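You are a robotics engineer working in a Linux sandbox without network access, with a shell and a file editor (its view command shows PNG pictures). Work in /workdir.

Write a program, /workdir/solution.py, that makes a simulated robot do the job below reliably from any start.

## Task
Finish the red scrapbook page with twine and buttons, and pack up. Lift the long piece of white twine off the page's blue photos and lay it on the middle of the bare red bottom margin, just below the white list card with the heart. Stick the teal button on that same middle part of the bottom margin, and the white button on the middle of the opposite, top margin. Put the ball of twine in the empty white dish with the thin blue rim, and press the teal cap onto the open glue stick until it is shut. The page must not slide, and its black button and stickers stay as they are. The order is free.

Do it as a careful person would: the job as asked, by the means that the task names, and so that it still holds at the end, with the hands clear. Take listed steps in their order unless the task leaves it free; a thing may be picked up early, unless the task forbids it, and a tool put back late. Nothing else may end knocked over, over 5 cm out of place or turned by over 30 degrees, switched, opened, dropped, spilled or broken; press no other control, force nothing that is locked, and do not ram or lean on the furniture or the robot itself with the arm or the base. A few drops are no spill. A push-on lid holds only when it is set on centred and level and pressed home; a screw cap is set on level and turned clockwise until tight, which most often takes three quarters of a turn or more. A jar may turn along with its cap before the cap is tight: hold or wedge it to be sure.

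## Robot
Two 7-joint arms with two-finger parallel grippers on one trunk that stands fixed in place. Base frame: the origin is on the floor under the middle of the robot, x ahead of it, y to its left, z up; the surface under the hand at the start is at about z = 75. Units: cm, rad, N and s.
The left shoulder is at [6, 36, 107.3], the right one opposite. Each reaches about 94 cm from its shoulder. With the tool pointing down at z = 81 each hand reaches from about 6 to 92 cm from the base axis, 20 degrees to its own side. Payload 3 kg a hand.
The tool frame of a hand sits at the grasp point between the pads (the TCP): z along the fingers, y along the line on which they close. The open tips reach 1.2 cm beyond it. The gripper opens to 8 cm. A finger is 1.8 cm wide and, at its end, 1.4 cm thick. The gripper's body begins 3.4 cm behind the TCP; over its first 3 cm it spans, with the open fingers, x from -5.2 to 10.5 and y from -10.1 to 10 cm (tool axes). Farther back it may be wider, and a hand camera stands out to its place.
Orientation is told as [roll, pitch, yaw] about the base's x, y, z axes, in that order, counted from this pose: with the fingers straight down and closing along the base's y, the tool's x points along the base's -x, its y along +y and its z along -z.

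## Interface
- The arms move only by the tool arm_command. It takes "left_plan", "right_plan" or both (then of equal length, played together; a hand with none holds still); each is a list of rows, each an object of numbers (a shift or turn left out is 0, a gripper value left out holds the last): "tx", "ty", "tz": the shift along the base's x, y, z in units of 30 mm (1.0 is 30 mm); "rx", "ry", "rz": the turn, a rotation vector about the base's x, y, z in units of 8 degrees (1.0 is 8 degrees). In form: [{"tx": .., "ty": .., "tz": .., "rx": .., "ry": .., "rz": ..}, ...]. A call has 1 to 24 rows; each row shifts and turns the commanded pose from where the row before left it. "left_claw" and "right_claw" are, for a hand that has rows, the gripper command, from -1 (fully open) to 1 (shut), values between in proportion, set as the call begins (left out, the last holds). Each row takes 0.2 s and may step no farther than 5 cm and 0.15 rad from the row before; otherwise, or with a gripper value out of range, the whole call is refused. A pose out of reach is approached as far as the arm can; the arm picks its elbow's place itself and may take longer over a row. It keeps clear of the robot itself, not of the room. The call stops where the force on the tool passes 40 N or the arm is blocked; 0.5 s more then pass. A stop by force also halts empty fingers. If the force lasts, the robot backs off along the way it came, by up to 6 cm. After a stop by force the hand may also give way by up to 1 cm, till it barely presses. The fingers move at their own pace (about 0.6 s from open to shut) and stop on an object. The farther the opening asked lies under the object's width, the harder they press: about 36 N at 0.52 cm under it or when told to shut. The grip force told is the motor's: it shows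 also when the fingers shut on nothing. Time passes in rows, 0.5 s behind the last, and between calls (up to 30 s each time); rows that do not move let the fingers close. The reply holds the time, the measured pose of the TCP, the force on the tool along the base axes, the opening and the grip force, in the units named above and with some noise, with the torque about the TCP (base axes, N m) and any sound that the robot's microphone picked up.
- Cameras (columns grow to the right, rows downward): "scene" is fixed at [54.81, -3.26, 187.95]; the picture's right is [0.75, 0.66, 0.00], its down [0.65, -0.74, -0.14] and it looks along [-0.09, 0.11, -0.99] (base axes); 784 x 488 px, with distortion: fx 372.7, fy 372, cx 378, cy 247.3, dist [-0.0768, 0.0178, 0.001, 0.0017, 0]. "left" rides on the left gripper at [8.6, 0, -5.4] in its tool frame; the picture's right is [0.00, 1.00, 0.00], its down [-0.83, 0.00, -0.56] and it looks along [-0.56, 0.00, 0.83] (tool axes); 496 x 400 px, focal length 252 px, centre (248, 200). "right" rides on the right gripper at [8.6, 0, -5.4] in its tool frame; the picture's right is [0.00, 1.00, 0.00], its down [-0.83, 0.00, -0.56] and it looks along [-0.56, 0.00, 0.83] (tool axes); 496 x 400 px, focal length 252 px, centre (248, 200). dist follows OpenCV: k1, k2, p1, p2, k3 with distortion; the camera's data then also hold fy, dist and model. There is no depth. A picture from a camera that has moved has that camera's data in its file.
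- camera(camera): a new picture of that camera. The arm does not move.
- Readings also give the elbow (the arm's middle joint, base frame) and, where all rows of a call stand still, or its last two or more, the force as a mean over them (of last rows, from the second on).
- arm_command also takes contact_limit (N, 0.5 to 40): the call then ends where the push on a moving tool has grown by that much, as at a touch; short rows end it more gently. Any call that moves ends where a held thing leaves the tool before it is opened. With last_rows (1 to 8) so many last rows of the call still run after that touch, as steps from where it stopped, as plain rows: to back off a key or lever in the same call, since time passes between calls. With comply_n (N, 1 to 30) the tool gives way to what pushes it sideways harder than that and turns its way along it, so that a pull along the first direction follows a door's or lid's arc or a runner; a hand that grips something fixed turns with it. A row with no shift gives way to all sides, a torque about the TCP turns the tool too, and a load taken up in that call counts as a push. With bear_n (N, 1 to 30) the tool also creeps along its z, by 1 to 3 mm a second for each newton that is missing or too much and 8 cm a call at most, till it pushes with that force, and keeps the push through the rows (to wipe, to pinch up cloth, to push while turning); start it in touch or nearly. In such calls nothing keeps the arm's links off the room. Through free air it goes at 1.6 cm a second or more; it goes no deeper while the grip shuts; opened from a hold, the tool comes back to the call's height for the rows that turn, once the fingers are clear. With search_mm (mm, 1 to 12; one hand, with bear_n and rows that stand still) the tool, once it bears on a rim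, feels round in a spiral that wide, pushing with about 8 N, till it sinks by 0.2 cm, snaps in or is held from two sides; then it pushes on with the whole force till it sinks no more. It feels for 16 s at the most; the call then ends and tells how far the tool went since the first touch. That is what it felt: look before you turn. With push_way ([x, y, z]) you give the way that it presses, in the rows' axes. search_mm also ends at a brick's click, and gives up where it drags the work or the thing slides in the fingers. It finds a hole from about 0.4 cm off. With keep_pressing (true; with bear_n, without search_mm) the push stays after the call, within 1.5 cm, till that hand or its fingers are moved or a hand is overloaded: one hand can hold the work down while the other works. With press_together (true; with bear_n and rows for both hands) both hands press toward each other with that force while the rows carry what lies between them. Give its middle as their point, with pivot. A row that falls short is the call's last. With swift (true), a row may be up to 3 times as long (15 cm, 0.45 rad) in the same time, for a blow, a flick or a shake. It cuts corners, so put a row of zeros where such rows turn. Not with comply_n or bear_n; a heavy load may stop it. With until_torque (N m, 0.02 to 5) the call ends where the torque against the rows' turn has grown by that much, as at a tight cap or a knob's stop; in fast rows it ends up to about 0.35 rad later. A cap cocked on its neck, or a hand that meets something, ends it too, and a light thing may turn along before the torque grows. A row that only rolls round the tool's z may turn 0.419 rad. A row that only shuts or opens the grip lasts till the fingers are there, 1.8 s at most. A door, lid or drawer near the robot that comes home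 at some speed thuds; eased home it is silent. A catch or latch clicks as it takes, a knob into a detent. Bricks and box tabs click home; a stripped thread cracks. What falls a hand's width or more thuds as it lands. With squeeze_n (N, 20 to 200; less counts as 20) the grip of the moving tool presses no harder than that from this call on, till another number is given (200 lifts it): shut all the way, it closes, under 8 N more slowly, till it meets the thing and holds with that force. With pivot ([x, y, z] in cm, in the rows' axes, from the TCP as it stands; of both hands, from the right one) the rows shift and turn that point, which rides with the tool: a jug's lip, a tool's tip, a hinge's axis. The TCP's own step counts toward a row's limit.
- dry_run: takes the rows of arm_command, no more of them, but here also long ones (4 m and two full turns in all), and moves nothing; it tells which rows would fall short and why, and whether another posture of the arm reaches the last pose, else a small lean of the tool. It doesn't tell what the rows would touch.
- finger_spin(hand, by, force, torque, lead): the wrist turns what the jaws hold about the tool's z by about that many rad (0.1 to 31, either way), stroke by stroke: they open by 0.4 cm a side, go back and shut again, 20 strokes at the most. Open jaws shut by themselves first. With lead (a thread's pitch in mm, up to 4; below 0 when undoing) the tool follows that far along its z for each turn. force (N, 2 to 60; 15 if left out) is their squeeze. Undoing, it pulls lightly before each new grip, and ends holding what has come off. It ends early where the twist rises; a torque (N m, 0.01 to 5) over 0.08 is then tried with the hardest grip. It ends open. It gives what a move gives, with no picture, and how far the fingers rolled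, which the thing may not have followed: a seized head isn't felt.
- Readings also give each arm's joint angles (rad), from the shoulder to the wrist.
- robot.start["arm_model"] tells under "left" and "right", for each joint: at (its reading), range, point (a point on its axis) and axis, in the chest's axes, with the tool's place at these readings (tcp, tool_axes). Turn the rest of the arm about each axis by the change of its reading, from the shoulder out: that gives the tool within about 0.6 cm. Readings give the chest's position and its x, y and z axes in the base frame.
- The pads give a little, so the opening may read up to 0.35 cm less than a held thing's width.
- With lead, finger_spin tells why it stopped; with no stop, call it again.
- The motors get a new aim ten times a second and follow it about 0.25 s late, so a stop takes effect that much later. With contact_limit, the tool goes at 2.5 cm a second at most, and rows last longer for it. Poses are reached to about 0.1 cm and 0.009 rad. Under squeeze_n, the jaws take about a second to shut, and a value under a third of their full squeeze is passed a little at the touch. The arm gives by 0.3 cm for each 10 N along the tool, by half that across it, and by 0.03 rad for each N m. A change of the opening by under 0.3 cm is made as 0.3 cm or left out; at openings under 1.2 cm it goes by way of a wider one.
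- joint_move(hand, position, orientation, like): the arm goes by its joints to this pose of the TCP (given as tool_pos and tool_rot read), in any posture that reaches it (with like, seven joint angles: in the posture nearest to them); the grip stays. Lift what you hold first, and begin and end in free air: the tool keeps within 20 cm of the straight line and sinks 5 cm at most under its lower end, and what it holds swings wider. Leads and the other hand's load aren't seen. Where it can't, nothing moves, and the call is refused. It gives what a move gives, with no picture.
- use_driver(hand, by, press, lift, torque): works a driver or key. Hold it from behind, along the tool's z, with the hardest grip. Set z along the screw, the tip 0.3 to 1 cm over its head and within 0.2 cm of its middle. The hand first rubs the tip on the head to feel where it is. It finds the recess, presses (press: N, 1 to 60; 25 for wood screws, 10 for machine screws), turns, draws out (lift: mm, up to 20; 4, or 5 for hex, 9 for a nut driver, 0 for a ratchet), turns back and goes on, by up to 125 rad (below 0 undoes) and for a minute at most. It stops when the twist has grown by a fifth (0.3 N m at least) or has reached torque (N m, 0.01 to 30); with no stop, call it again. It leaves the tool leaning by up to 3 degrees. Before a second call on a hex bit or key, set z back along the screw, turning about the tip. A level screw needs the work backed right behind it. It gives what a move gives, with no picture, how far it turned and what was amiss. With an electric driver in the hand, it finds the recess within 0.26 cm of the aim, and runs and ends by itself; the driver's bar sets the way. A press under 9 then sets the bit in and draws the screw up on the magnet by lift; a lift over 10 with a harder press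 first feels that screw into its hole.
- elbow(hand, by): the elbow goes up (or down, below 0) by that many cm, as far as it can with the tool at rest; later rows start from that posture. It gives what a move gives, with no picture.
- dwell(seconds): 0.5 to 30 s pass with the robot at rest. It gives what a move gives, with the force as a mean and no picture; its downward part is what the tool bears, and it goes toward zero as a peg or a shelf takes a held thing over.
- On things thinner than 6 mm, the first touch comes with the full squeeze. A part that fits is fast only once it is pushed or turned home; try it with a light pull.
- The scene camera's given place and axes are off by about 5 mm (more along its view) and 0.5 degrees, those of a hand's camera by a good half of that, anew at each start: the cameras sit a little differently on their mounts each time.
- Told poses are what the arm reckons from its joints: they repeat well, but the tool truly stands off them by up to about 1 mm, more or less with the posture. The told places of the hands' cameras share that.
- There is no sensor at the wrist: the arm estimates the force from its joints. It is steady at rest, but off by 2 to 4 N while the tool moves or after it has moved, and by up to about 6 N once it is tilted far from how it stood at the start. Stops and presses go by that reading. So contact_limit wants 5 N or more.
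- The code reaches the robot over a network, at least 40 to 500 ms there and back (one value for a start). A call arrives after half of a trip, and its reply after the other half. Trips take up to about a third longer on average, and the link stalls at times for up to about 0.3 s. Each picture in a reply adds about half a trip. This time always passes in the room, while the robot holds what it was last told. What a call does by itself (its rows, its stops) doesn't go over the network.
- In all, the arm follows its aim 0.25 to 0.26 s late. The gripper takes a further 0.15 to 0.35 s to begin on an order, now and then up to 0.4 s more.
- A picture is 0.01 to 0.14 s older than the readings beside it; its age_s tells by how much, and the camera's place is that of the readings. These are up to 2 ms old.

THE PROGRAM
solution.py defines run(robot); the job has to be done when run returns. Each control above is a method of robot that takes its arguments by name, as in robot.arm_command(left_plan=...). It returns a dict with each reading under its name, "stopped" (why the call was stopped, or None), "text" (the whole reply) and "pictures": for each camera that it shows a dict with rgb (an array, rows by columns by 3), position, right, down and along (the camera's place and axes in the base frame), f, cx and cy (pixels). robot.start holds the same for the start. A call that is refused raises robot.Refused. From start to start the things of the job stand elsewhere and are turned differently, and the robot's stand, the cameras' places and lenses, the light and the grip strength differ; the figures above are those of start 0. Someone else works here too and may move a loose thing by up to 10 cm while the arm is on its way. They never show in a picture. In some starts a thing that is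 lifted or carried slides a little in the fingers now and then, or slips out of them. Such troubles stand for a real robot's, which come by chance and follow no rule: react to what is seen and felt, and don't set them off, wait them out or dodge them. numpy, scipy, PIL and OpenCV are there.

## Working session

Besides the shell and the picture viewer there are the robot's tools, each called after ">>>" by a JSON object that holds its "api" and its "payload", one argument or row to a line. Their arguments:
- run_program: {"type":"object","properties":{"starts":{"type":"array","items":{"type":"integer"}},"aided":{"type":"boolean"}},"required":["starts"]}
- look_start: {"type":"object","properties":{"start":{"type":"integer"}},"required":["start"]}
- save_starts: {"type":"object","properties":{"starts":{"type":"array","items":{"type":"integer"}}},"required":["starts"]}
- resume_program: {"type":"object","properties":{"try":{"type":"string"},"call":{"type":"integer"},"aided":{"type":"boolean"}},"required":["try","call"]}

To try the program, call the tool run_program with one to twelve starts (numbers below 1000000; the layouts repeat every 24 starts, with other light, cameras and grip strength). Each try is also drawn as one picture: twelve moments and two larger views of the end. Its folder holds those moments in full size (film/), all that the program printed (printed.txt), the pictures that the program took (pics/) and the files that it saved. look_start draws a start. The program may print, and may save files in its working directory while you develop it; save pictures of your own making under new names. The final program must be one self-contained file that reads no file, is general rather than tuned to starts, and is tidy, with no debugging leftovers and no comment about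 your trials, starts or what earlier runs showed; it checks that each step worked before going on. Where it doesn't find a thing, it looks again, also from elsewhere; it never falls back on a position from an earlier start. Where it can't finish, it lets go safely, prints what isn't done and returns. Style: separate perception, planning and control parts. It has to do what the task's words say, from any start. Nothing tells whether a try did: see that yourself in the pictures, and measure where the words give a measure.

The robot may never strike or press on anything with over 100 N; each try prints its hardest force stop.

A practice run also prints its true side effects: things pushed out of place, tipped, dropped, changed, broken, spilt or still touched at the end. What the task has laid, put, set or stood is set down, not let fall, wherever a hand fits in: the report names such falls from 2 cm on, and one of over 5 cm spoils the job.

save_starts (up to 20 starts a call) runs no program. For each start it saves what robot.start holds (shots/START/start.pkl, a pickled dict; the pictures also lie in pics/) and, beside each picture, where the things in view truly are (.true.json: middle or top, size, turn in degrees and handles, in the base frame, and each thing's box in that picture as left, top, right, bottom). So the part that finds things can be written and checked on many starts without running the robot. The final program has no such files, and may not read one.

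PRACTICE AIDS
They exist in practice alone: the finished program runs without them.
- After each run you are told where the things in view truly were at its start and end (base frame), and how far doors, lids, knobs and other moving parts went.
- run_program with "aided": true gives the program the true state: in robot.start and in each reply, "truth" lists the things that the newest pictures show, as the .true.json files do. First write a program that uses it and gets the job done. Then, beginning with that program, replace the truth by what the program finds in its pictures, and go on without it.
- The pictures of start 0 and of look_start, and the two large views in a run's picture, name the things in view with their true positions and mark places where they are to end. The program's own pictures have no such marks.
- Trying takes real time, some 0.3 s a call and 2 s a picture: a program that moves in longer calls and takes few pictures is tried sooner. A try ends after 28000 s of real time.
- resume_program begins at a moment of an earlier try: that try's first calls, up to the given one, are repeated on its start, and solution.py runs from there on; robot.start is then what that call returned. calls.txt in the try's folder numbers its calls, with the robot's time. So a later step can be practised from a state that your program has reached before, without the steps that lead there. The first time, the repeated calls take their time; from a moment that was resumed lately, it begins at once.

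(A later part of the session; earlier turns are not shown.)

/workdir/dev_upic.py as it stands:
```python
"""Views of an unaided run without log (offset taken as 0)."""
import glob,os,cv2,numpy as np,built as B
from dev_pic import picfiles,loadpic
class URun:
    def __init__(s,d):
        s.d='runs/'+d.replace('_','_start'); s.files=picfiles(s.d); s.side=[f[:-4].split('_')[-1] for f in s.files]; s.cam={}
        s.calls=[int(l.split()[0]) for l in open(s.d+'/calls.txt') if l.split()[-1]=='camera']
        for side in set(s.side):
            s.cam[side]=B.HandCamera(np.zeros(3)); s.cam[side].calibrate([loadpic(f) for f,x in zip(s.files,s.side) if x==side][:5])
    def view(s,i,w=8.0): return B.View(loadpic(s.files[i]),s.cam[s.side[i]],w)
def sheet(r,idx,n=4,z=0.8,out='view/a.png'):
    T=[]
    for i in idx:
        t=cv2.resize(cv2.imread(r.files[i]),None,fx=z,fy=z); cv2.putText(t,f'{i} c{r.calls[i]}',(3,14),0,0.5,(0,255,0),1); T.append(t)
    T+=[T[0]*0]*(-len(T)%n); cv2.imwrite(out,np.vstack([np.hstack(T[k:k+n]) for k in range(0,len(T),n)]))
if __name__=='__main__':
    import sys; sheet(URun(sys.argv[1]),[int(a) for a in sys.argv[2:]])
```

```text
truly, at the start (base frame, cm): long piece of twine middle [67.8, -3.1, 75.5]; page bottom margin top [56.8, 5.4, 75.0], turned -95.0 degrees; self-adhesive button middle [45.2, -15.0, 75.3], turned -48.0 degrees; page top margin top [82.5, -0.4, 75.0], turned -95.0 degrees; self-adhesive button middle [26.2, -8.6, 75.3], turned -170.0 degrees; ball of twine middle [34.7, 15.6, 78.3], turned -123.0 degrees; bead dish middle [37.5, 48.0, 76.2], turned 90.0 degrees; glue stick middle [38.7, -17.9, 79.1], turned -61.0 degrees; glue stick cap middle [42.0, -24.0, 76.7], turned -90.0 degrees; self-adhesive button middle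 [67.0, -28.5, 75.3], turned -90.0 degrees; self-adhesive button middle [67.5, -33.5, 75.3], turned -65.0 degrees; ticket booth sticker middle [68.3, -8.1, 75.6], turned -90.0 degrees; card middle [76.0, -33.0, 75.0], turned -86.0 degrees; brown tape roll middle [68.7, 28.6, 75.3], turned -90.0 degrees; short piece of twine middle [64.1, 8.7, 75.3]; film strip paper middle [59.3, 33.9, 75.0], its own corners [[56.6, 34.8, 75.0], [57.7, 31.6, 75.0], [62.0, 33.1, 75.0], [61.0, 36.3, 75.0]], 100% lying open
truly, at the end (base frame, cm): long piece of twine middle [55.7, 6.3, 75.2]; page bottom margin top [57.0, 5.5, 75.0], turned -95.0 degrees; self-adhesive button middle [82.7, -0.3, 75.3], turned 84.0 degrees; page top margin top [82.7, -0.2, 75.0], turned -95.0 degrees; self-adhesive button middle [57.1, 5.3, 75.3], turned -102.0 degrees; ball of twine middle [37.7, 48.1, 79.1], turned -66.0 degrees; bead dish middle [37.5, 48.0, 76.2], turned 90.0 degrees; glue stick middle [38.7, -17.9, 79.1], turned -61.0 degrees; paper word strip middle [56.0, 41.4, 75.1], its own corners [[55.8, 42.8, 75.1], [55.7, 40.0, 75.1], [56.2, 39.9, 75.1], [56.3, 42.8, 75.1]], 100% lying open; paper label middle [56.9, 40.8, 75.2], its own corners [[56.9, 42.2, 75.2], [56.4, 39.5, 75.2], [56.9, 39.3, 75.2], [57.4, 42.1, 75.2]], 100% lying open; card strip middle [58.0, -56.5, 75.0], turned -93.0 degrees; black paper offcut middle [56.6, 38.6, 75.0], its own corners [[52.5, 39.2, 75.0], [55.8, 35.1, 75.0], [60.4, 37.5, 75.0], [57.6, 42.7, 75.0]], 100% lying open; starry paper card middle [58.8, 42.6, 75.1], its own corners [[56.7, 46.1, 75.1], [56.3, 38.6, 75.1], [61.0, 39.1, 75.2], [61.2, 46.6, 75.2]], 100% lying open; white tape roll middle [59.5, 41.8, 75.7], turned -90.0 degrees; paper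 ticket middle [59.5, 41.9, 75.2], its own corners [[57.6, 42.7, 75.2], [59.6, 39.7, 75.2], [61.4, 41.0, 75.3], [59.4, 44.0, 75.2]], 100% lying open; seat ticket middle [59.2, 41.1, 75.2], its own corners [[58.0, 43.3, 75.2], [58.6, 38.6, 75.2], [60.2, 38.9, 75.2], [60.1, 43.6, 75.2]], 100% lying open
truly, parts that move: punch lever turns from -14 (shut) to 0 (open) degrees: -14 at the start, -14 to -14 on the way, -14 at the end; punch ram slides from -1 (shut) to 14 (open) mm: 12.2 at the start, 12.2 to 12.2 on the way, 12.2 at the end
All done.

start 168: the program ran to its end; ended at 773 s after 432 calls; force stops 0; side effects: glue stick/cap tipped; picture: runs/040_start168/film.png
truly, at the start (base frame, cm): long piece of twine middle [67.8, -3.1, 75.5]; page bottom margin top [56.8, 5.4, 75.0], turned -95.0 degrees; self-adhesive button middle [47.9, -3.6, 75.3], turned -9.0 degrees; page top margin top [82.5, -0.4, 75.0], turned -95.0 degrees; self-adhesive button middle [40.6, 12.3, 75.3], turned 81.0 degrees; ball of twine middle [43.7, 24.4, 78.3], turned 23.0 degrees; bead dish middle [40.9, 46.6, 76.2], turned -70.0 degrees; glue stick middle [37.7, -15.9, 79.1], turned -59.0 degrees; film strip paper middle [59.3, 33.9, 75.0], its own corners [[56.6, 34.8, 75.0], [57.7, 31.6, 75.0], [62.0, 33.1, 75.0], [61.0, 36.3, 75.0]], 100% lying open; paper camera middle [59.3, 36.2, 75.2], its own corners [[57.5, 38.4, 75.2], [56.4, 35.8, 75.2], [61.1, 33.9, 75.2], [62.2, 36.5, 75.3]], 100% lying open; paper clock face middle [59.5, 36.6, 75.1], its own corners [[58.1, 37.9, 75.1], [58.1, 35.1, 75.1], [61.0, 35.2, 75.2], [61.0, 38.1, 75.2]], 100% lying open; paper pennant middle [59.6, 36.7, 75.2], its own corners [[58.3, 36.7, 75.2], [58.3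, 36.5, 75.2], [61.4, 35.5, 75.3], [60.4, 38.1, 75.2]], 100% lying open; black paper offcut middle [56.6, 38.6, 75.0], its own corners [[52.5, 39.2, 75.0], [55.8, 35.1, 75.0], [60.4, 37.5, 75.0], [57.6, 42.7, 75.0]], 100% lying open; paper film frame middle [63.2, 35.6, 75.3], its own corners [[61.7, 36.1, 75.2], [62.1, 34.4, 75.2], [64.6, 35.1, 75.3], [64.2, 36.9, 75.3]], 100% lying open; small paper flag middle [57.4, 39.3, 75.2], its own corners [[57.0, 39.0, 75.2], [57.0, 38.9, 75.2], [57.8, 38.6, 75.2], [57.7, 40.7, 75.2]], 100% lying open; round paper tag middle [62.7, 37.9, 75.3], its own corners [[60.8, 39.8, 75.2], [60.7, 35.8, 75.3], [64.7, 36.0, 75.4], [64.7, 40.1, 75.3]], 100% lying open
truly, at the end (base frame, cm): long piece of twine middle [57.0, 6.2, 75.1]; page bottom margin top [56.8, 5.5, 75.0], turned -95.0 degrees; self-adhesive button middle [82.5, -0.5, 75.3], turned 158.0 degrees; page top margin top [82.5, -0.3, 75.0], turned -95.0 degrees; self-adhesive button middle [57.4, 2.7, 75.3], turned 18.0 degrees; ball of twine middle [41.0, 46.7, 79.1], turned 57.0 degrees; bead dish middle [40.9, 46.6, 76.2], turned -70.0 degrees; glue stick middle [37.7, -15.9, 79.1], turned -59.0 degrees; paper word strip middle [56.0, 41.4, 75.1], its own corners [[55.8, 42.8, 75.1], [55.7, 40.0, 75.1], [56.2, 39.9, 75.1], [56.3, 42.8, 75.1]], 100% lying open; paper label middle [56.9, 40.8, 75.2], its own corners [[56.9, 42.2, 75.2], [56.4, 39.5, 75.2], [56.9, 39.3, 75.2], [57.4, 42.1, 75.2]], 100% lying open; card strip middle [58.0, -56.5, 75.0], turned -93.0 degrees; black paper offcut middle [56.6, 38.6, 75.0], its own corners [[52.5, 39.2, 75.0], [55.8, 35.1, 75.0], [60.4, 37.5, 75.0], [57.6, 42.7, 75.0]], 100% lying open; starry paper card middle [58.8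, 42.6, 75.1], its own corners [[56.7, 46.1, 75.1], [56.3, 38.6, 75.1], [61.0, 39.1, 75.2], [61.2, 46.6, 75.2]], 100% lying open; white tape roll middle [59.5, 41.8, 75.7], turned -90.0 degrees; paper ticket middle [59.5, 41.9, 75.2], its own corners [[57.6, 42.7, 75.2], [59.6, 39.7, 75.2], [61.4, 41.0, 75.3], [59.4, 44.0, 75.2]], 100% lying open; seat ticket middle [59.2, 41.1, 75.2], its own corners [[58.0, 43.3, 75.2], [58.6, 38.6, 75.2], [60.2, 38.9, 75.2], [60.1, 43.6, 75.2]], 100% lying open
truly, parts that move: punch lever turns from -14 (shut) to 0 (open) degrees: -14 at the start, -14 to -14 on the way, -14 at the end; press crank turns from 0 (shut) to 360 (open) degrees: 0 at the start, 0 to 0 on the way, 0 at the end
To shut the glue stick: the right hand was stopped in row 12 (right hand): the held thing left the tool; the commanded pose is now the measured one.
To shut the glue stick: the cap does not show between the fingers.
To shut the glue stick: the cap did not go over the neck of the stick.
In getting clear: the right hand was stopped in row 6 (right hand): the held thing left the tool; the commanded pose is now the measured one.
To shut the glue stick: the cap did not go over the neck of the stick.
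In getting clear: the right hand was stopped in row 4 (right hand): the held thing left the tool; the commanded pose is now the measured one.
To shut the glue stick: the stick is not to be seen.
To shut the glue stick: the stick is not to be seen.
To shut the glue stick: the stick is not to be seen.
To shut the glue stick: the stick is not to be seen.
Not done: shut the glue stick.

start 169: the program ran to its end; ended at 368 s after 177 calls; force stops 0; side effects: none; picture: runs/040_start169/film.png
truly, at the start (base frame, cm): long piece of twine middle [72.8, -18.1, 75.5]; page bottom margin top [61.8, -9.6, 75.0], turned -95.0 degrees; self-adhesive button middle [51.8, -29.2, 75.3], turned -123.0 degrees; page top margin top [87.5, -15.4, 75.0], turned -95.0 degrees; self-adhesive button middle [40.5, -1.6, 75.3], turned 165.0 degrees; ball of twine middle [47.7, 20.2, 78.3], turned 153.0 degrees; bead dish middle [44.1, 42.9, 76.2], turned 176.0 degrees; glue stick middle [38.2, -34.8, 79.1], turned -122.0 degrees; glue stick cap middle [47.0, -39.0, 76.7], turned -90.0 degrees; self-adhesive button middle [72.0, -43.5, 75.3], turned -90.0 degrees; self-adhesive button middle [72.5, -48.5, 75.3], turned -65.0 degrees; film strip paper middle [64.3, 18.9, 75.0], its own corners [[61.6, 19.8, 75.0], [62.7, 16.6, 75.0], [67.0, 18.1, 75.0], [66.0, 21.3, 75.0]], 100% lying open; paper camera middle [64.3, 21.2, 75.2], its own corners [[62.5, 23.4, 75.2], [61.4, 20.8, 75.2], [66.1, 18.9, 75.2], [67.2, 21.5, 75.3]], 100% lying open; black paper offcut middle [61.6, 23.6, 75.0], its own corners [[57.5, 24.2, 75.0], [60.8, 20.1, 75.0], [65.4, 22.5, 75.0], [62.6, 27.7, 75.0]], 100% lying open; ticket booth sticker middle [73.3, -23.1, 75.6], turned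 -90.0 degrees; paper label middle [61.9, 25.8, 75.2], its own corners [[61.9, 27.2, 75.2], [61.4, 24.5, 75.2], [61.9, 24.3, 75.2], [62.4, 27.1, 75.2]], 100% lying open
truly, at the end (base frame, cm): long piece of twine middle [61.8, -9.0, 75.1]; page bottom margin top [61.9, -9.6, 75.0], turned -95.0 degrees; self-adhesive button middle [87.7, -15.6, 75.3], turned 63.0 degrees; page top margin top [87.6, -15.4, 75.0], turned -95.0 degrees; self-adhesive button middle [62.5, -11.8, 75.3], turned -158.0 degrees; ball of twine middle [44.1, 43.0, 79.1], turned -176.0 degrees; bead dish middle [44.1, 42.9, 76.2], turned 176.0 degrees; glue stick middle [38.3, -34.8, 79.1], turned -122.0 degrees; glue stick cap middle [38.3, -34.8, 83.0], turned -99.0 degrees; blank photo paper middle [63.0, 56.5, 75.0], turned -84.0 degrees; desk cleaner bottle trigger middle [70.9, 74.0, 93.0], turned to -0.0 degrees (shut 0.0, open 20.0); sponge middle [59.5, 72.5, 76.4]
truly, parts that move: desk cleaner bottle trigger turns from 0 (shut) to 20 (open) degrees: -0 at the start, -0 to -0 on the way, -0 at the end
All done.

start 170: the program ran to its end; ended at 432 s after 208 calls; force stops 0; side effects: none; picture: runs/040_start170/film.png
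truly, at the start (base frame, cm): long piece of twine middle [67.8, -3.1, 75.5]; page bottom margin top [56.8, 5.4, 75.0], turned -95.0 degrees; self-adhesive button middle [44.4, -1.7, 75.3], turned 169.0 degrees; page top margin top [82.5, -0.4, 75.0], turned -95.0 degrees; self-adhesive button middle [30.7, 19.9, 75.3], turned -40.0 degrees; ball of twine middle [27.7, 33.1, 78.3], turned 144.0 degrees; bead dish middle [42.3, 24.2, 76.2], turned -158.0 degrees; glue stick middle [30.8, -16.6, 79.1], turned -4.0 degrees; film strip paper middle [59.3, 33.9, 75.0], its own corners [[56.6, 34.8, 75.0], [57.7, 31.6, 75.0], [62.0, 33.1, 75.0], [61.0, 36.3, 75.0]], 100% lying open; paper camera middle [59.3, 36.2, 75.2], its own corners [[57.5, 38.4, 75.2], [56.4, 35.8, 75.2], [61.1, 33.9, 75.2], [62.2, 36.5, 75.3]], 100% lying open; black paper offcut middle [56.6, 38.6, 75.0], its own corners [[52.5, 39.2, 75.0], [55.8, 35.1, 75.0], [60.4, 37.5, 75.0], [57.6, 42.7, 75.0]], 100% lying open; paper clock face middle [59.5, 36.6, 75.1], its own corners [[58.1, 37.9, 75.1], [58.1, 35.1, 75.1], [61.0, 35.2, 75.2], [61.0, 38.1, 75.2]], 100% lying open; paper pennant middle [59.6, 36.7, 75.2], its own corners [[58.3, 36.7, 75.2], [58.3, 36.5, 75.2], [61.4, 35.5, 75.3], [60.4, 38.1, 75.2]], 100% lying open; paper label middle [56.9, 40.8, 75.2], its own corners [[56.9, 42.2, 75.2], [56.4, 39.5, 75.2], [56.9, 39.3, 75.2], [57.4, 42.1, 75.2]], 100% lying open; paper word strip middle [56.0, 41.4, 75.1], its own corners [[55.8, 42.8, 75.1], [55.7, 40.0, 75.1], [56.2, 39.9, 75.1], [56.3, 42.8, 75.1]], 100% lying open; paper film frame middle [63.2, 35.6, 75.3], its own corners [[61.7, 36.1, 75.2], [62.1, 34.4, 75.2], [64.6, 35.1, 75.3], [64.2, 36.9, 75.3]], 100% lying open
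truly, at the end (base frame, cm): long piece of twine middle [56.8, 6.1, 75.1]; page bottom margin top [57.1, 5.5, 75.0], turned -95.0 degrees; self-adhesive button middle [82.6, -0.6, 75.3], turned -27.0 degrees; page top margin top [82.8, -0.3, 75.0], turned -95.0 degrees; self-adhesive button middle [56.9, 2.5, 75.3], turned -60.0 degrees; ball of twine middle [42.4, 24.1, 79.1], turned 134.0 degrees; bead dish middle [42.3, 24.2, 76.2], turned -158.0 degrees; glue stick middle [30.8, -16.6, 79.1], turned -4.0 degrees; paper word strip middle [56.0, 41.4, 75.1], its own corners [[55.8, 42.8, 75.1], [55.7, 40.0, 75.1], [56.2, 39.9, 75.1], [56.3, 42.8, 75.1]], 100% lying open; paper label middle [56.9, 40.8, 75.2], its own corners [[56.9, 42.2, 75.2], [56.4, 39.5, 75.2], [56.9, 39.3, 75.2], [57.4, 42.1, 75.2]], 100% lying open; card strip middle [58.0, -56.5, 75.0], turned -93.0 degrees; black paper offcut middle [56.6, 38.6, 75.0], its own corners [[52.5, 39.2, 75.0], [55.8, 35.1, 75.0], [60.4, 37.5, 75.0], [57.6, 42.7, 75.0]], 100% lying open; starry paper card middle [58.8, 42.6, 75.1], its own corners [[56.7, 46.1, 75.1], [56.3, 38.6, 75.1], [61.0, 39.1, 75.2], [61.2, 46.6, 75.2]], 100% lying open; small paper flag middle [57.4, 39.3, 75.2], its own corners [[57.0, 39.0, 75.2], [57.0, 38.9, 75.2], [57.8, 38.6, 75.2], [57.7, 40.7, 75.2]], 100% lying open; white tape roll middle [59.5, 41.8, 75.7], turned -90.0 degrees; paper ticket middle [59.5, 41.9, 75.2], its own corners [[57.6, 42.7, 75.2], [59.6, 39.7, 75.2], [61.4, 41.0, 75.3], [59.4, 44.0, 75.2]], 100% lying open
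truly, parts that move: punch lever turns from -14 (shut) to 0 (open) degrees: -14 at the start, -14 to -14 on the way, -14 at the end; press crank turns from 0 (shut) to 360 (open) degrees: 0 at the start, 0 to 0 on the way, 0 at the end; punch ram slides from -1 (shut) to 14 (open) mm: 12.2 at the start, 12.2 to 12.2 on the way, 12.2 at the end
To stick on the teal button: the right hand was stopped in row 16 (right hand): the held thing left the tool; the commanded pose is now the measured one.
All done.

start 171: the program ran to its end; ended at 431 s after 176 calls; force stops 0; side effects: none; picture: runs/040_start171/film.png
truly, at the start (base frame, cm): long piece of twine middle [67.8, -3.1, 75.5]; page bottom margin top [56.8, 5.4, 75.0], turned -95.0 degrees; self-adhesive button middle [45.2, 5.5, 75.3], turned 134.0 degrees; page top margin top [82.5, -0.4, 75.0], turned -95.0 degrees; self-adhesive button middle [40.0, 8.0, 75.3], turned -90.0 degrees; ball of twine middle [41.1, 29.1, 78.3], turned -41.0 degrees; bead dish middle [26.7, 16.8, 76.2], turned 85.0 degrees; glue stick middle [45.2, -14.7, 79.1], turned -53.0 degrees; self-adhesive button middle [67.0, -28.5, 75.3], turned -90.0 degrees; self-adhesive button middle [67.5, -33.5, 75.3], turned -65.0 degrees; glue stick cap middle [42.0, -24.0, 76.7], turned -90.0 degrees; card middle [76.0, -33.0, 75.0], turned -86.0 degrees; ticket booth sticker middle [68.3, -8.1, 75.6], turned -90.0 degrees; film strip paper middle [59.3, 33.9, 75.0], its own corners [[56.6, 34.8, 75.0], [57.7, 31.6, 75.0], [62.0, 33.1, 75.0], [61.0, 36.3, 75.0]], 100% lying open; paper camera middle [59.3, 36.2, 75.2], its own corners [[57.5, 38.4, 75.2], [56.4, 35.8, 75.2], [61.1, 33.9, 75.2], [62.2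, 36.5, 75.3]], 100% lying open; black paper offcut middle [56.6, 38.6, 75.0], its own corners [[52.5, 39.2, 75.0], [55.8, 35.1, 75.0], [60.4, 37.5, 75.0], [57.6, 42.7, 75.0]], 100% lying open
truly, at the end (base frame, cm): long piece of twine middle [56.8, 6.5, 75.1]; page bottom margin top [56.9, 5.6, 75.0], turned -95.0 degrees; self-adhesive button middle [82.5, -0.4, 75.3], turned -71.0 degrees; page top margin top [82.6, -0.3, 75.0], turned -95.0 degrees; self-adhesive button middle [57.9, 3.5, 75.3], turned -105.0 degrees; ball of twine middle [26.8, 16.7, 79.1], turned -73.0 degrees; bead dish middle [26.7, 16.8, 76.2], turned 85.0 degrees; glue stick middle [45.2, -14.7, 79.1], turned -53.0 degrees; paper label middle [56.9, 40.8, 75.2], its own corners [[56.9, 42.2, 75.2], [56.4, 39.5, 75.2], [56.9, 39.3, 75.2], [57.4, 42.1, 75.2]], 100% lying open; card strip middle [58.0, -56.5, 75.0], turned -93.0 degrees; black paper offcut middle [56.6, 38.6, 75.0], its own corners [[52.5, 39.2, 75.0], [55.8, 35.1, 75.0], [60.4, 37.5, 75.0], [57.6, 42.7, 75.0]], 100% lying open; starry paper card middle [58.8, 42.6, 75.1], its own corners [[56.7, 46.1, 75.1], [56.3, 38.6, 75.1], [61.0, 39.1, 75.2], [61.2, 46.6, 75.2]], 100% lying open; white tape roll middle [59.5, 41.8, 75.7], turned -90.0 degrees; paper ticket middle [59.5, 41.9, 75.2], its own corners [[57.6, 42.7, 75.2], [59.6, 39.7, 75.2], [61.4, 41.0, 75.3], [59.4, 44.0, 75.2]], 100% lying open; seat ticket middle [59.2, 41.1, 75.2], its own corners [[58.0, 43.3, 75.2], [58.6, 38.6, 75.2], [60.2, 38.9, 75.2], [60.1, 43.6, 75.2]], 100% lying open; paper camera middle [59.3, 36.2, 75.2], its own corners [[57.5, 38.4, 75.2], [56.4, 35.8, 75.2], [61.1, 33.9, 75.2], [62.2, 36.5, 75.3]], 100% lying open
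All done.

start 172: the program ran to its end; ended at 377 s after 175 calls; force stops 0; side effects: none; picture: runs/040_start172/film.png
truly, at the start (base frame, cm): long piece of twine middle [67.8, -3.1, 75.5]; page bottom margin top [56.8, 5.4, 75.0], turned -95.0 degrees; self-adhesive button middle [47.5, -4.8, 75.3], turned -95.0 degrees; page top margin top [82.5, -0.4, 75.0], turned -95.0 degrees; self-adhesive button middle [36.3, 11.3, 75.3], turned 114.0 degrees; ball of twine middle [35.3, 23.5, 78.3], turned -88.0 degrees; bead dish middle [43.6, 51.4, 76.2], turned 109.0 degrees; glue stick middle [33.6, -18.9, 79.1], turned -55.0 degrees; self-adhesive button middle [67.0, -28.5, 75.3], turned -90.0 degrees; self-adhesive button middle [67.5, -33.5, 75.3], turned -65.0 degrees; paper camera middle [59.3, 36.2, 75.2], its own corners [[57.5, 38.4, 75.2], [56.4, 35.8, 75.2], [61.1, 33.9, 75.2], [62.2, 36.5, 75.3]], 100% lying open; film strip paper middle [59.3, 33.9, 75.0], its own corners [[56.6, 34.8, 75.0], [57.7, 31.6, 75.0], [62.0, 33.1, 75.0], [61.0, 36.3, 75.0]], 100% lying open; paper pennant middle [59.6, 36.7, 75.2], its own corners [[58.3, 36.7, 75.2], [58.3, 36.5, 75.2], [61.4, 35.5, 75.3], [60.4, 38.1, 75.2]], 100% lying open; paper clock face middle [59.5, 36.6, 75.1], its own corners [[58.1, 37.9, 75.1], [58.1, 35.1, 75.1], [61.0, 35.2, 75.2], [61.0, 38.1, 75.2]], 100% lying open; paper film frame middle [63.2, 35.6, 75.3], its own corners [[61.7, 36.1, 75.2], [62.1, 34.4, 75.2], [64.6, 35.1, 75.3], [64.2, 36.9, 75.3]], 100% lying open; round paper tag middle [62.7, 37.9, 75.3], its own corners [[60.8, 39.8, 75.2], [60.7, 35.8, 75.3], [64.7, 36.0, 75.4], [64.7, 40.1, 75.3]], 100% lying open
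truly, at the end (base frame, cm): long piece of twine middle [56.4, 6.0, 75.1]; page bottom margin top [56.9, 5.6, 75.0], turned -95.0 degrees; self-adhesive button middle [82.6, -0.6, 75.3], turned 73.0 degrees; page top margin top [82.6, -0.3, 75.0], turned -95.0 degrees; self-adhesive button middle [57.2, 3.3, 75.3], turned 49.0 degrees; ball of twine middle [43.7, 51.4, 79.1], turned -46.0 degrees; bead dish middle [43.6, 51.4, 76.2], turned 109.0 degrees; glue stick middle [33.7, -19.0, 79.1], turned -55.0 degrees; paper word strip middle [56.0, 41.4, 75.1], its own corners [[55.8, 42.8, 75.1], [55.7, 40.0, 75.1], [56.2, 39.9, 75.1], [56.3, 42.8, 75.1]], 100% lying open; paper label middle [56.9, 40.8, 75.2], its own corners [[56.9, 42.2, 75.2], [56.4, 39.5, 75.2], [56.9, 39.3, 75.2], [57.4, 42.1, 75.2]], 100% lying open; card strip middle [58.0, -56.5, 75.0], turned -93.0 degrees; black paper offcut middle [56.6, 38.6, 75.0], its own corners [[52.5, 39.2, 75.0], [55.8, 35.1, 75.0], [60.4, 37.5, 75.0], [57.6, 42.7, 75.0]], 100% lying open; small paper flag middle [57.4, 39.3, 75.2], its own corners [[57.0, 39.0, 75.2], [57.0, 38.9, 75.2], [57.8, 38.6, 75.2], [57.7, 40.7, 75.2]], 100% lying open; starry paper card middle [58.8, 42.6, 75.1], its own corners [[56.7, 46.1, 75.1], [56.3, 38.6, 75.1], [61.0, 39.1, 75.2], [61.2, 46.6, 75.2]], 100% lying open; white tape roll middle [59.5, 41.8, 75.7], turned -90.0 degrees; glue stick cap middle [33.7, -19.0, 83.0], turned -77.0 degrees
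truly, parts that move: right wall lamp head turns from -35 (shut) to 35 (open) degrees: 0 at the start, 0 to 0 on the way, 0 at the end; punch lever turns from -14 (shut) to 0 (open) degrees: -14 at the start, -14 to -14 on the way, -14 at the end; press crank turns from 0 (shut) to 360 (open) degrees: 0 at the start, 0 to 0 on the way, 0 at the end
All done.

start 173: the program ran to its end; ended at 364 s after 176 calls; force stops 0; side effects: none; picture: runs/040_start173/film.png
truly, at the start (base frame, cm): long piece of twine middle [67.8, -3.1, 75.5]; page bottom margin top [56.8, 5.4, 75.0], turned -95.0 degrees; self-adhesive button middle [47.5, -20.2, 75.3], turned 172.0 degrees; page top margin top [82.5, -0.4, 75.0], turned -95.0 degrees; self-adhesive button middle [33.9, 16.7, 75.3], turned -69.0 degrees; ball of twine middle [26.8, 5.1, 78.3], turned -146.0 degrees; bead dish middle [38.7, 46.1, 76.2], turned -39.0 degrees; glue stick middle [33.7, -16.8, 79.1], turned 33.0 degrees; glue stick cap middle [42.0, -24.0, 76.7], turned -90.0 degrees; film strip paper middle [59.3, 33.9, 75.0], its own corners [[56.6, 34.8, 75.0], [57.7, 31.6, 75.0], [62.0, 33.1, 75.0], [61.0, 36.3, 75.0]], 100% lying open; self-adhesive button middle [62.1, 7.5, 75.4], turned -70.0 degrees; paper camera middle [59.3, 36.2, 75.2], its own corners [[57.5, 38.4, 75.2], [56.4, 35.8, 75.2], [61.1, 33.9, 75.2], [62.2, 36.5, 75.3]], 100% lying open; brown tape roll middle [68.7, 28.6, 75.3], turned -90.0 degrees; short piece of twine middle [64.1, 8.7, 75.3]; paper pennant middle [59.6, 36.7, 75.2], its own corners [[58.3, 36.7, 75.2], [58.3, 36.5, 75.2], [61.4, 35.5, 75.3], [60.4, 38.1, 75.2]], 100% lying open; paper film frame middle [63.2, 35.6, 75.3], its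 own corners [[61.7, 36.1, 75.2], [62.1, 34.4, 75.2], [64.6, 35.1, 75.3], [64.2, 36.9, 75.3]], 100% lying open
truly, at the end (base frame, cm): long piece of twine middle [57.1, 6.4, 75.1]; page bottom margin top [56.7, 5.5, 75.0], turned -95.0 degrees; self-adhesive button middle [82.6, -0.5, 75.3], turned -4.0 degrees; page top margin top [82.5, -0.3, 75.0], turned -95.0 degrees; self-adhesive button middle [57.3, 2.8, 75.3], turned -139.0 degrees; ball of twine middle [38.7, 46.2, 79.1], turned -72.0 degrees; bead dish middle [38.7, 46.1, 76.2], turned -39.0 degrees; glue stick middle [33.8, -16.8, 79.1], turned 33.0 degrees; paper word strip middle [56.0, 41.4, 75.1], its own corners [[55.8, 42.8, 75.1], [55.7, 40.0, 75.1], [56.2, 39.9, 75.1], [56.3, 42.8, 75.1]], 100% lying open; paper label middle [56.9, 40.8, 75.2], its own corners [[56.9, 42.2, 75.2], [56.4, 39.5, 75.2], [56.9, 39.3, 75.2], [57.4, 42.1, 75.2]], 100% lying open; card strip middle [58.0, -56.5, 75.0], turned -93.0 degrees; black paper offcut middle [56.6, 38.6, 75.0], its own corners [[52.5, 39.2, 75.0], [55.8, 35.1, 75.0], [60.4, 37.5, 75.0], [57.6, 42.7, 75.0]], 100% lying open; starry paper card middle [58.8, 42.6, 75.1], its own corners [[56.7, 46.1, 75.1], [56.3, 38.6, 75.1], [61.0, 39.1, 75.2], [61.2, 46.6, 75.2]], 100% lying open; small paper flag middle [57.4, 39.3, 75.2], its own corners [[57.0, 39.0, 75.2], [57.0, 38.9, 75.2], [57.8, 38.6, 75.2], [57.7, 40.7, 75.2]], 100% lying open; white tape roll middle [59.5, 41.8, 75.7], turned -90.0 degrees; paper ticket middle [59.5, 41.9, 75.2], its own corners [[57.6, 42.7, 75.2], [59.6, 39.7, 75.2], [61.4, 41.0, 75.3], [59.4, 44.0, 75.2]], 100% lying open
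truly, parts that move: press crank turns from 0 (shut) to 360 (open) degrees: 0 at the start, 0 to 0 on the way, 0 at the end; punch lever turns from -14 (shut) to 0 (open) degrees: -14 at the start, -14 to -14 on the way, -14 at the end
All done.

start 174: the program ran to its end; ended at 472 s after 235 calls; force stops 0; side effects: none; picture: runs/040_start174/film.png
truly, at the start (base frame, cm): long piece of twine middle [67.8, -3.1, 75.5]; page bottom margin top [56.8, 5.4, 75.0], turned -95.0 degrees; self-adhesive button middle [46.4, 3.8, 75.3], turned -143.0 degrees; page top margin top [82.5, -0.4, 75.0], turned -95.0 degrees; self-adhesive button middle [41.3, 10.5, 75.3], turned -101.0 degrees; ball of twine middle [46.2, 38.4, 78.3], turned 71.0 degrees; bead dish middle [33.5, 53.7, 76.2], turned -157.0 degrees; glue stick middle [35.6, -16.3, 79.1], turned 0.0 degrees; glue stick cap middle [42.0, -24.0, 76.7], turned -90.0 degrees; self-adhesive button middle [67.0, -28.5, 75.3], turned -90.0 degrees; ticket booth sticker middle [68.3, -8.1, 75.6], turned -90.0 degrees; self-adhesive button middle [67.5, -33.5, 75.3], turned -65.0 degrees; scrapbook page middle [69.6, 3.0, 75.2], turned -95.0 degrees; film strip paper middle [59.3, 33.9, 75.0], its own corners [[56.6, 34.8, 75.0], [57.7, 31.6, 75.0], [62.0, 33.1, 75.0], [61.0, 36.3, 75.0]], 100% lying open; paper film frame middle [63.2, 35.6, 75.3], its own corners [[61.7, 36.1, 75.2], [62.1, 34.4, 75.2], [64.6, 35.1, 75.3], [64.2, 36.9, 75.3]], 100% lying open; paper camera middle [59.3, 36.2, 75.2], its own corners [[57.5, 38.4, 75.2], [56.4, 35.8, 75.2], [61.1, 33.9, 75.2], [62.2, 36.5, 75.3]], 100% lying open
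truly, at the end (base frame, cm): long piece of twine middle [56.3, 5.7, 75.1]; page bottom margin top [56.8, 5.5, 75.0], turned -95.0 degrees; self-adhesive button middle [82.6, -0.4, 75.3], turned 17.0 degrees; page top margin top [82.5, -0.3, 75.0], turned -95.0 degrees; self-adhesive button middle [56.7, 1.7, 75.3], turned 161.0 degrees; ball of twine middle [33.5, 53.8, 79.1], turned 101.0 degrees; bead dish middle [33.5, 53.7, 76.2], turned -157.0 degrees; glue stick middle [35.7, -16.3, 79.1], turned 0.0 degrees; paper word strip middle [56.0, 41.4, 75.1], its own corners [[55.8, 42.8, 75.1], [55.7, 40.0, 75.1], [56.2, 39.9, 75.1], [56.3, 42.8, 75.1]], 100% lying open; card strip middle [58.0, -56.5, 75.0], turned -93.0 degrees; paper label middle [56.9, 40.8, 75.2], its own corners [[56.9, 42.2, 75.2], [56.4, 39.5, 75.2], [56.9, 39.3, 75.2], [57.4, 42.1, 75.2]], 100% lying open; black paper offcut middle [56.6, 38.6, 75.0], its own corners [[52.5, 39.2, 75.0], [55.8, 35.1, 75.0], [60.4, 37.5, 75.0], [57.6, 42.7, 75.0]], 100% lying open; starry paper card middle [58.8, 42.6, 75.1], its own corners [[56.7, 46.1, 75.1], [56.3, 38.6, 75.1], [61.0, 39.1, 75.2], [61.2, 46.6, 75.2]], 100% lying open; white tape roll middle [59.5, 41.8, 75.7], turned -90.0 degrees; paper ticket middle [59.5, 41.9, 75.2], its own corners [[57.6, 42.7, 75.2], [59.6, 39.7, 75.2], [61.4, 41.0, 75.3], [59.4, 44.0, 75.2]], 100% lying open; seat ticket middle [59.2, 41.1, 75.2], its own corners [[58.0, 43.3, 75.2], [58.6, 38.6, 75.2], [60.2, 38.9, 75.2], [60.1, 43.6, 75.2]], 100% lying open
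truly, parts that move: punch lever turns from -14 (shut) to 0 (open) degrees: -14 at the start, -14 to -14 on the way, -14 at the end; press crank turns from 0 (shut) to 360 (open) degrees: 0 at the start, 0 to 0 on the way, 0 at the end; punch ram slides from -1 (shut) to 14 (open) mm: 12.2 at the start, 12.2 to 12.2 on the way, 12.2 at the end
To stick on the teal button: the right hand was stopped in row 5 (right hand): the held thing left the tool; the commanded pose is now the measured one.
To stick on the teal button: the right hand was stopped in row 3 (right hand): the held thing left the tool; the commanded pose is now the measured one.
All done.

start 175: the program ran to its end; ended at 566 s after 249 calls; force stops 0; side effects: none; picture: runs/040_start175/film.png
truly, at the start (base frame, cm): long piece of twine middle [67.8, -3.0, 75.5]; page bottom margin top [56.8, 5.5, 75.0], turned -95.0 degrees; self-adhesive button middle [43.4, -2.7, 75.3], turned -130.0 degrees; page top margin top [82.5, -0.4, 75.0], turned -95.0 degrees; self-adhesive button middle [26.4, -0.5, 75.3], turned -175.0 degrees; ball of twine middle [31.1, 9.4, 78.3], turned -116.0 degrees; bead dish middle [33.5, 41.1, 76.2], turned 156.0 degrees; glue stick middle [45.4, -14.9, 79.1], turned -48.0 degrees; self-adhesive button middle [67.0, -28.5, 75.3], turned -90.0 degrees; self-adhesive button middle [67.5, -33.5, 75.3], turned -65.0 degrees; film strip paper middle [59.3, 34.0, 75.0], its own corners [[56.6, 34.8, 75.0], [57.7, 31.6, 75.0], [62.0, 33.1, 75.0], [61.0, 36.4, 75.0]], 100% lying open; card middle [76.0, -33.0, 75.0], turned -86.0 degrees; paper camera middle [59.3, 36.2, 75.2], its own corners [[57.5, 38.4, 75.2], [56.4, 35.8, 75.2], [61.1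, 34.0, 75.2], [62.2, 36.5, 75.3]], 100% lying open; paper film frame middle [63.2, 35.6, 75.3], its own corners [[61.7, 36.2, 75.2], [62.1, 34.4, 75.2], [64.6, 35.1, 75.3], [64.2, 36.9, 75.3]], 100% lying open; paper pennant middle [59.6, 36.7, 75.2], its own corners [[58.3, 36.7, 75.2], [58.3, 36.5, 75.2], [61.3, 35.5, 75.3], [60.4, 38.1, 75.2]], 100% lying open; paper clock face middle [59.5, 36.6, 75.1], its own corners [[58.1, 38.0, 75.1], [58.1, 35.1, 75.1], [61.0, 35.2, 75.2], [61.0, 38.1, 75.2]], 100% lying open
truly, at the end (base frame, cm): long piece of twine middle [56.7, 6.1, 75.1]; page bottom margin top [56.9, 5.5, 75.0], turned -95.0 degrees; self-adhesive button middle [82.4, -0.5, 75.3], turned 74.0 degrees; page top margin top [82.6, -0.4, 75.0], turned -95.0 degrees; self-adhesive button middle [57.4, 3.1, 75.3], turned -118.0 degrees; ball of twine middle [33.5, 41.1, 79.1], turned -60.0 degrees; bead dish middle [33.5, 41.1, 76.2], turned 156.0 degrees; glue stick middle [45.4, -14.9, 79.1], turned -49.0 degrees; card strip middle [58.0, -56.5, 75.0], turned -93.0 degrees; black paper offcut middle [56.6, 38.6, 75.0], its own corners [[52.5, 39.3, 75.0], [55.8, 35.1, 75.0], [60.4, 37.5, 75.0], [57.6, 42.7, 75.0]], 100% lying open; starry paper card middle [58.8, 42.6, 75.1], its own corners [[56.7, 46.1, 75.1], [56.2, 38.6, 75.1], [61.0, 39.1, 75.2], [61.2, 46.6, 75.2]], 100% lying open; white tape roll middle [59.4, 41.8, 75.7], turned -90.0 degrees; paper ticket middle [59.5, 41.9, 75.2], its own corners [[57.6, 42.7, 75.2], [59.5, 39.7, 75.2], [61.4, 41.0, 75.3], [59.4, 44.0, 75.2]], 100% lying open; seat ticket middle [59.2, 41.1, 75.2], its own corners [[58.0, 43.3, 75.2], [58.5, 38.6, 75.2], [60.2, 38.9, 75.2], [60.1, 43.6, 75.2]], 100% lying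 open; paper camera middle [59.3, 36.2, 75.2], its own corners [[57.5, 38.4, 75.2], [56.4, 35.8, 75.2], [61.1, 34.0, 75.2], [62.2, 36.5, 75.3]], 100% lying open; sheet of clear wrapping film middle [61.7, 40.6, 75.1], its own corners [[56.8, 48.3, 75.0], [54.8, 34.4, 75.0], [66.6, 32.5, 75.2], [68.4, 47.0, 75.3]], 100% lying open
truly, parts that move: press crank turns from 0 (shut) to 360 (open) degrees: 0 at the start, 0 to 0 on the way, 0 at the end; punch lever turns from -14 (shut) to 0 (open) degrees: -14 at the start, -14 to -14 on the way, -14 at the end; punch ram slides from -1 (shut) to 14 (open) mm: 12.2 at the start, 12.2 to 12.2 on the way, 12.2 at the end
To stick on the white button: the right hand was stopped in row 9 (right hand): the held thing left the tool; the commanded pose is now the measured one.
To stick on the white button: the right hand was stopped in row 23 (right hand): the held thing left the tool; the commanded pose is now the measured one.
In getting clear: the white button slipped out of the fingers.
All done.
```

```bash
cd /workdir; python - <<'E'
from dev_upic import *
np.set_printoptions(precision=1,suppress=True)
for n in ('040_165','040_168'):
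    r=URun(n); print(n)
    for i in range(10,min(len(r.files),50)):
        v=r.view(i); print(i,r.calls[i],r.side[i][0],v.tcp,end=' | ')
    print()
E
```

```text
040_165
10 28 l [39.6 47.2 82.1] | 11 32 l [30.6 29.4 85. ] | 12 34 l [30.5 29.2 85.1] | 13 39 l [34.9 45.6 83. ] | 14 47 l [40.7 47.4 89.7] | 15 50 r [ 37.3 -15.8  87.9] | 16 54 r [ 42.4 -29.   83.1] | 17 56 r [ 42.2 -28.9  83. ] | 18 61 r [ 29.3 -24.9  87.4] | 19 63 r [ 29.4 -24.8  87.6] | 20 72 r [ 37.3 -15.5  89.7] | 21 74 r [ 62.2   4.5 105.8] | 22 77 r [61.8 -2.1 83.6] | 23 80 r [64.7 -5.6 83.7] | 24 97 r [61.7 -2.4 83.8] | 25 99 r [61.7 -2.5 83.8] | 26 103 r [28.8  6.2 81.3] | 27 105 r [28.6  6.1 81.3] | 28 118 r [41.5  4.3 81.3] | 29 121 r [41.3  9.2 91.7] | 30 124 l [49.6  7.8 91.8] | 31 126 l [48.8 -7.1 91.7] | 32 129 l [38.6 55.2 95.7] | 33 131 l [55.1 54.2 95.8] | 34 133 l [55.3 23.4 95.7] | 35 135 l [45.5 37.1 95.8] | 36 137 l [37.6 17.7 95.6] | 37 141 r [37.1  4.2 95.8] | 38 143 r [54.1  3.2 95.7] | 39 145 r [ 55.4 -23.3  95.8] | 40 147 r [45.5 -9.3 95.8] | 41 149 r [ 39.1 -22.5  95.7] | 42 155 l [48.5 38.2 95.8] | 43 157 l [64.5 38.2 95.7] | 44 159 l [64.1 13.1 95.8] | 45 161 l [54.2 21.1 95.7] | 46 163 l [46.   2.8 95.7] | 47 167 r [ 47.7 -11.7  95.7] | 48 169 r [ 62.7 -10.3  95.8] | 49 171 r [ 64.6 -39.3  95.7] | 
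040_168
10 28 l [46.  48.1 82.1] | 11 32 l [43.9 24.3 85.1] | 12 34 l [44.  24.4 85.1] | 13 39 l [41.1 46.5 83.1] | 14 47 l [47.  48.3 89.8] | 15 49 l [ 45.8 -12.8  87.8] | 16 54 r [ 41.9 -23.8  83. ] | 17 56 r [ 41.9 -24.   83. ] | 18 65 r [45.2 -6.3 87.9] | 19 69 r [ 41.9 -24.   83. ] | 20 72 r [ 43.7 -21.7  91.8] | 21 74 r [ 50.4 -14.3  91.8] | 22 76 r [ 51.  -30.1  91.7] | 23 80 r [ 41.  -22.2  83.1] | 24 82 r [ 40.5 -22.2  83. ] | 25 87 r [ 37.7 -15.8  87.4] | 26 100 r [45.3 -6.3 87.9] | 27 104 r [ 40.4 -22.3  83. ] | 28 109 r [ 41.8 -23.3  83. ] | 29 111 r [ 41.7 -23.3  83. ] | 30 116 r [ 37.7 -15.9  87.5] | 31 118 r [ 37.7 -15.6  87.5] | 32 128 r [45.3 -6.4 87.9] | 33 132 r [ 41.7 -23.4  83.1] | 34 137 r [ 43.6 -23.9  83. ] | 35 139 r [ 43.8 -23.9  83. ] | 36 144 r [ 37.7 -15.9  87.4] | 37 146 r [ 38.2 -15.5  87.7] | 38 148 r [ 37.9 -15.5  87.8] | 39 157 r [ 62.2   4.5 105.7] | 40 160 r [61.5  2.8 83.6] | 41 163 r [64.2 -0.9 83.8] | 42 180 r [61.7  2.9 83.8] | 43 182 r [61.7  2.9 83.8] | 44 186 r [40.4 12.3 81.3] | 45 188 r [40.5 12.2 81.2] | 46 202 r [57.1  2.6 81.4] | 47 210 r [57.1  2.7 81.4] | 48 214 r [47.7 -3.6 81.6] | 49 216 r [47.7 -3.6 81.6] | 
```

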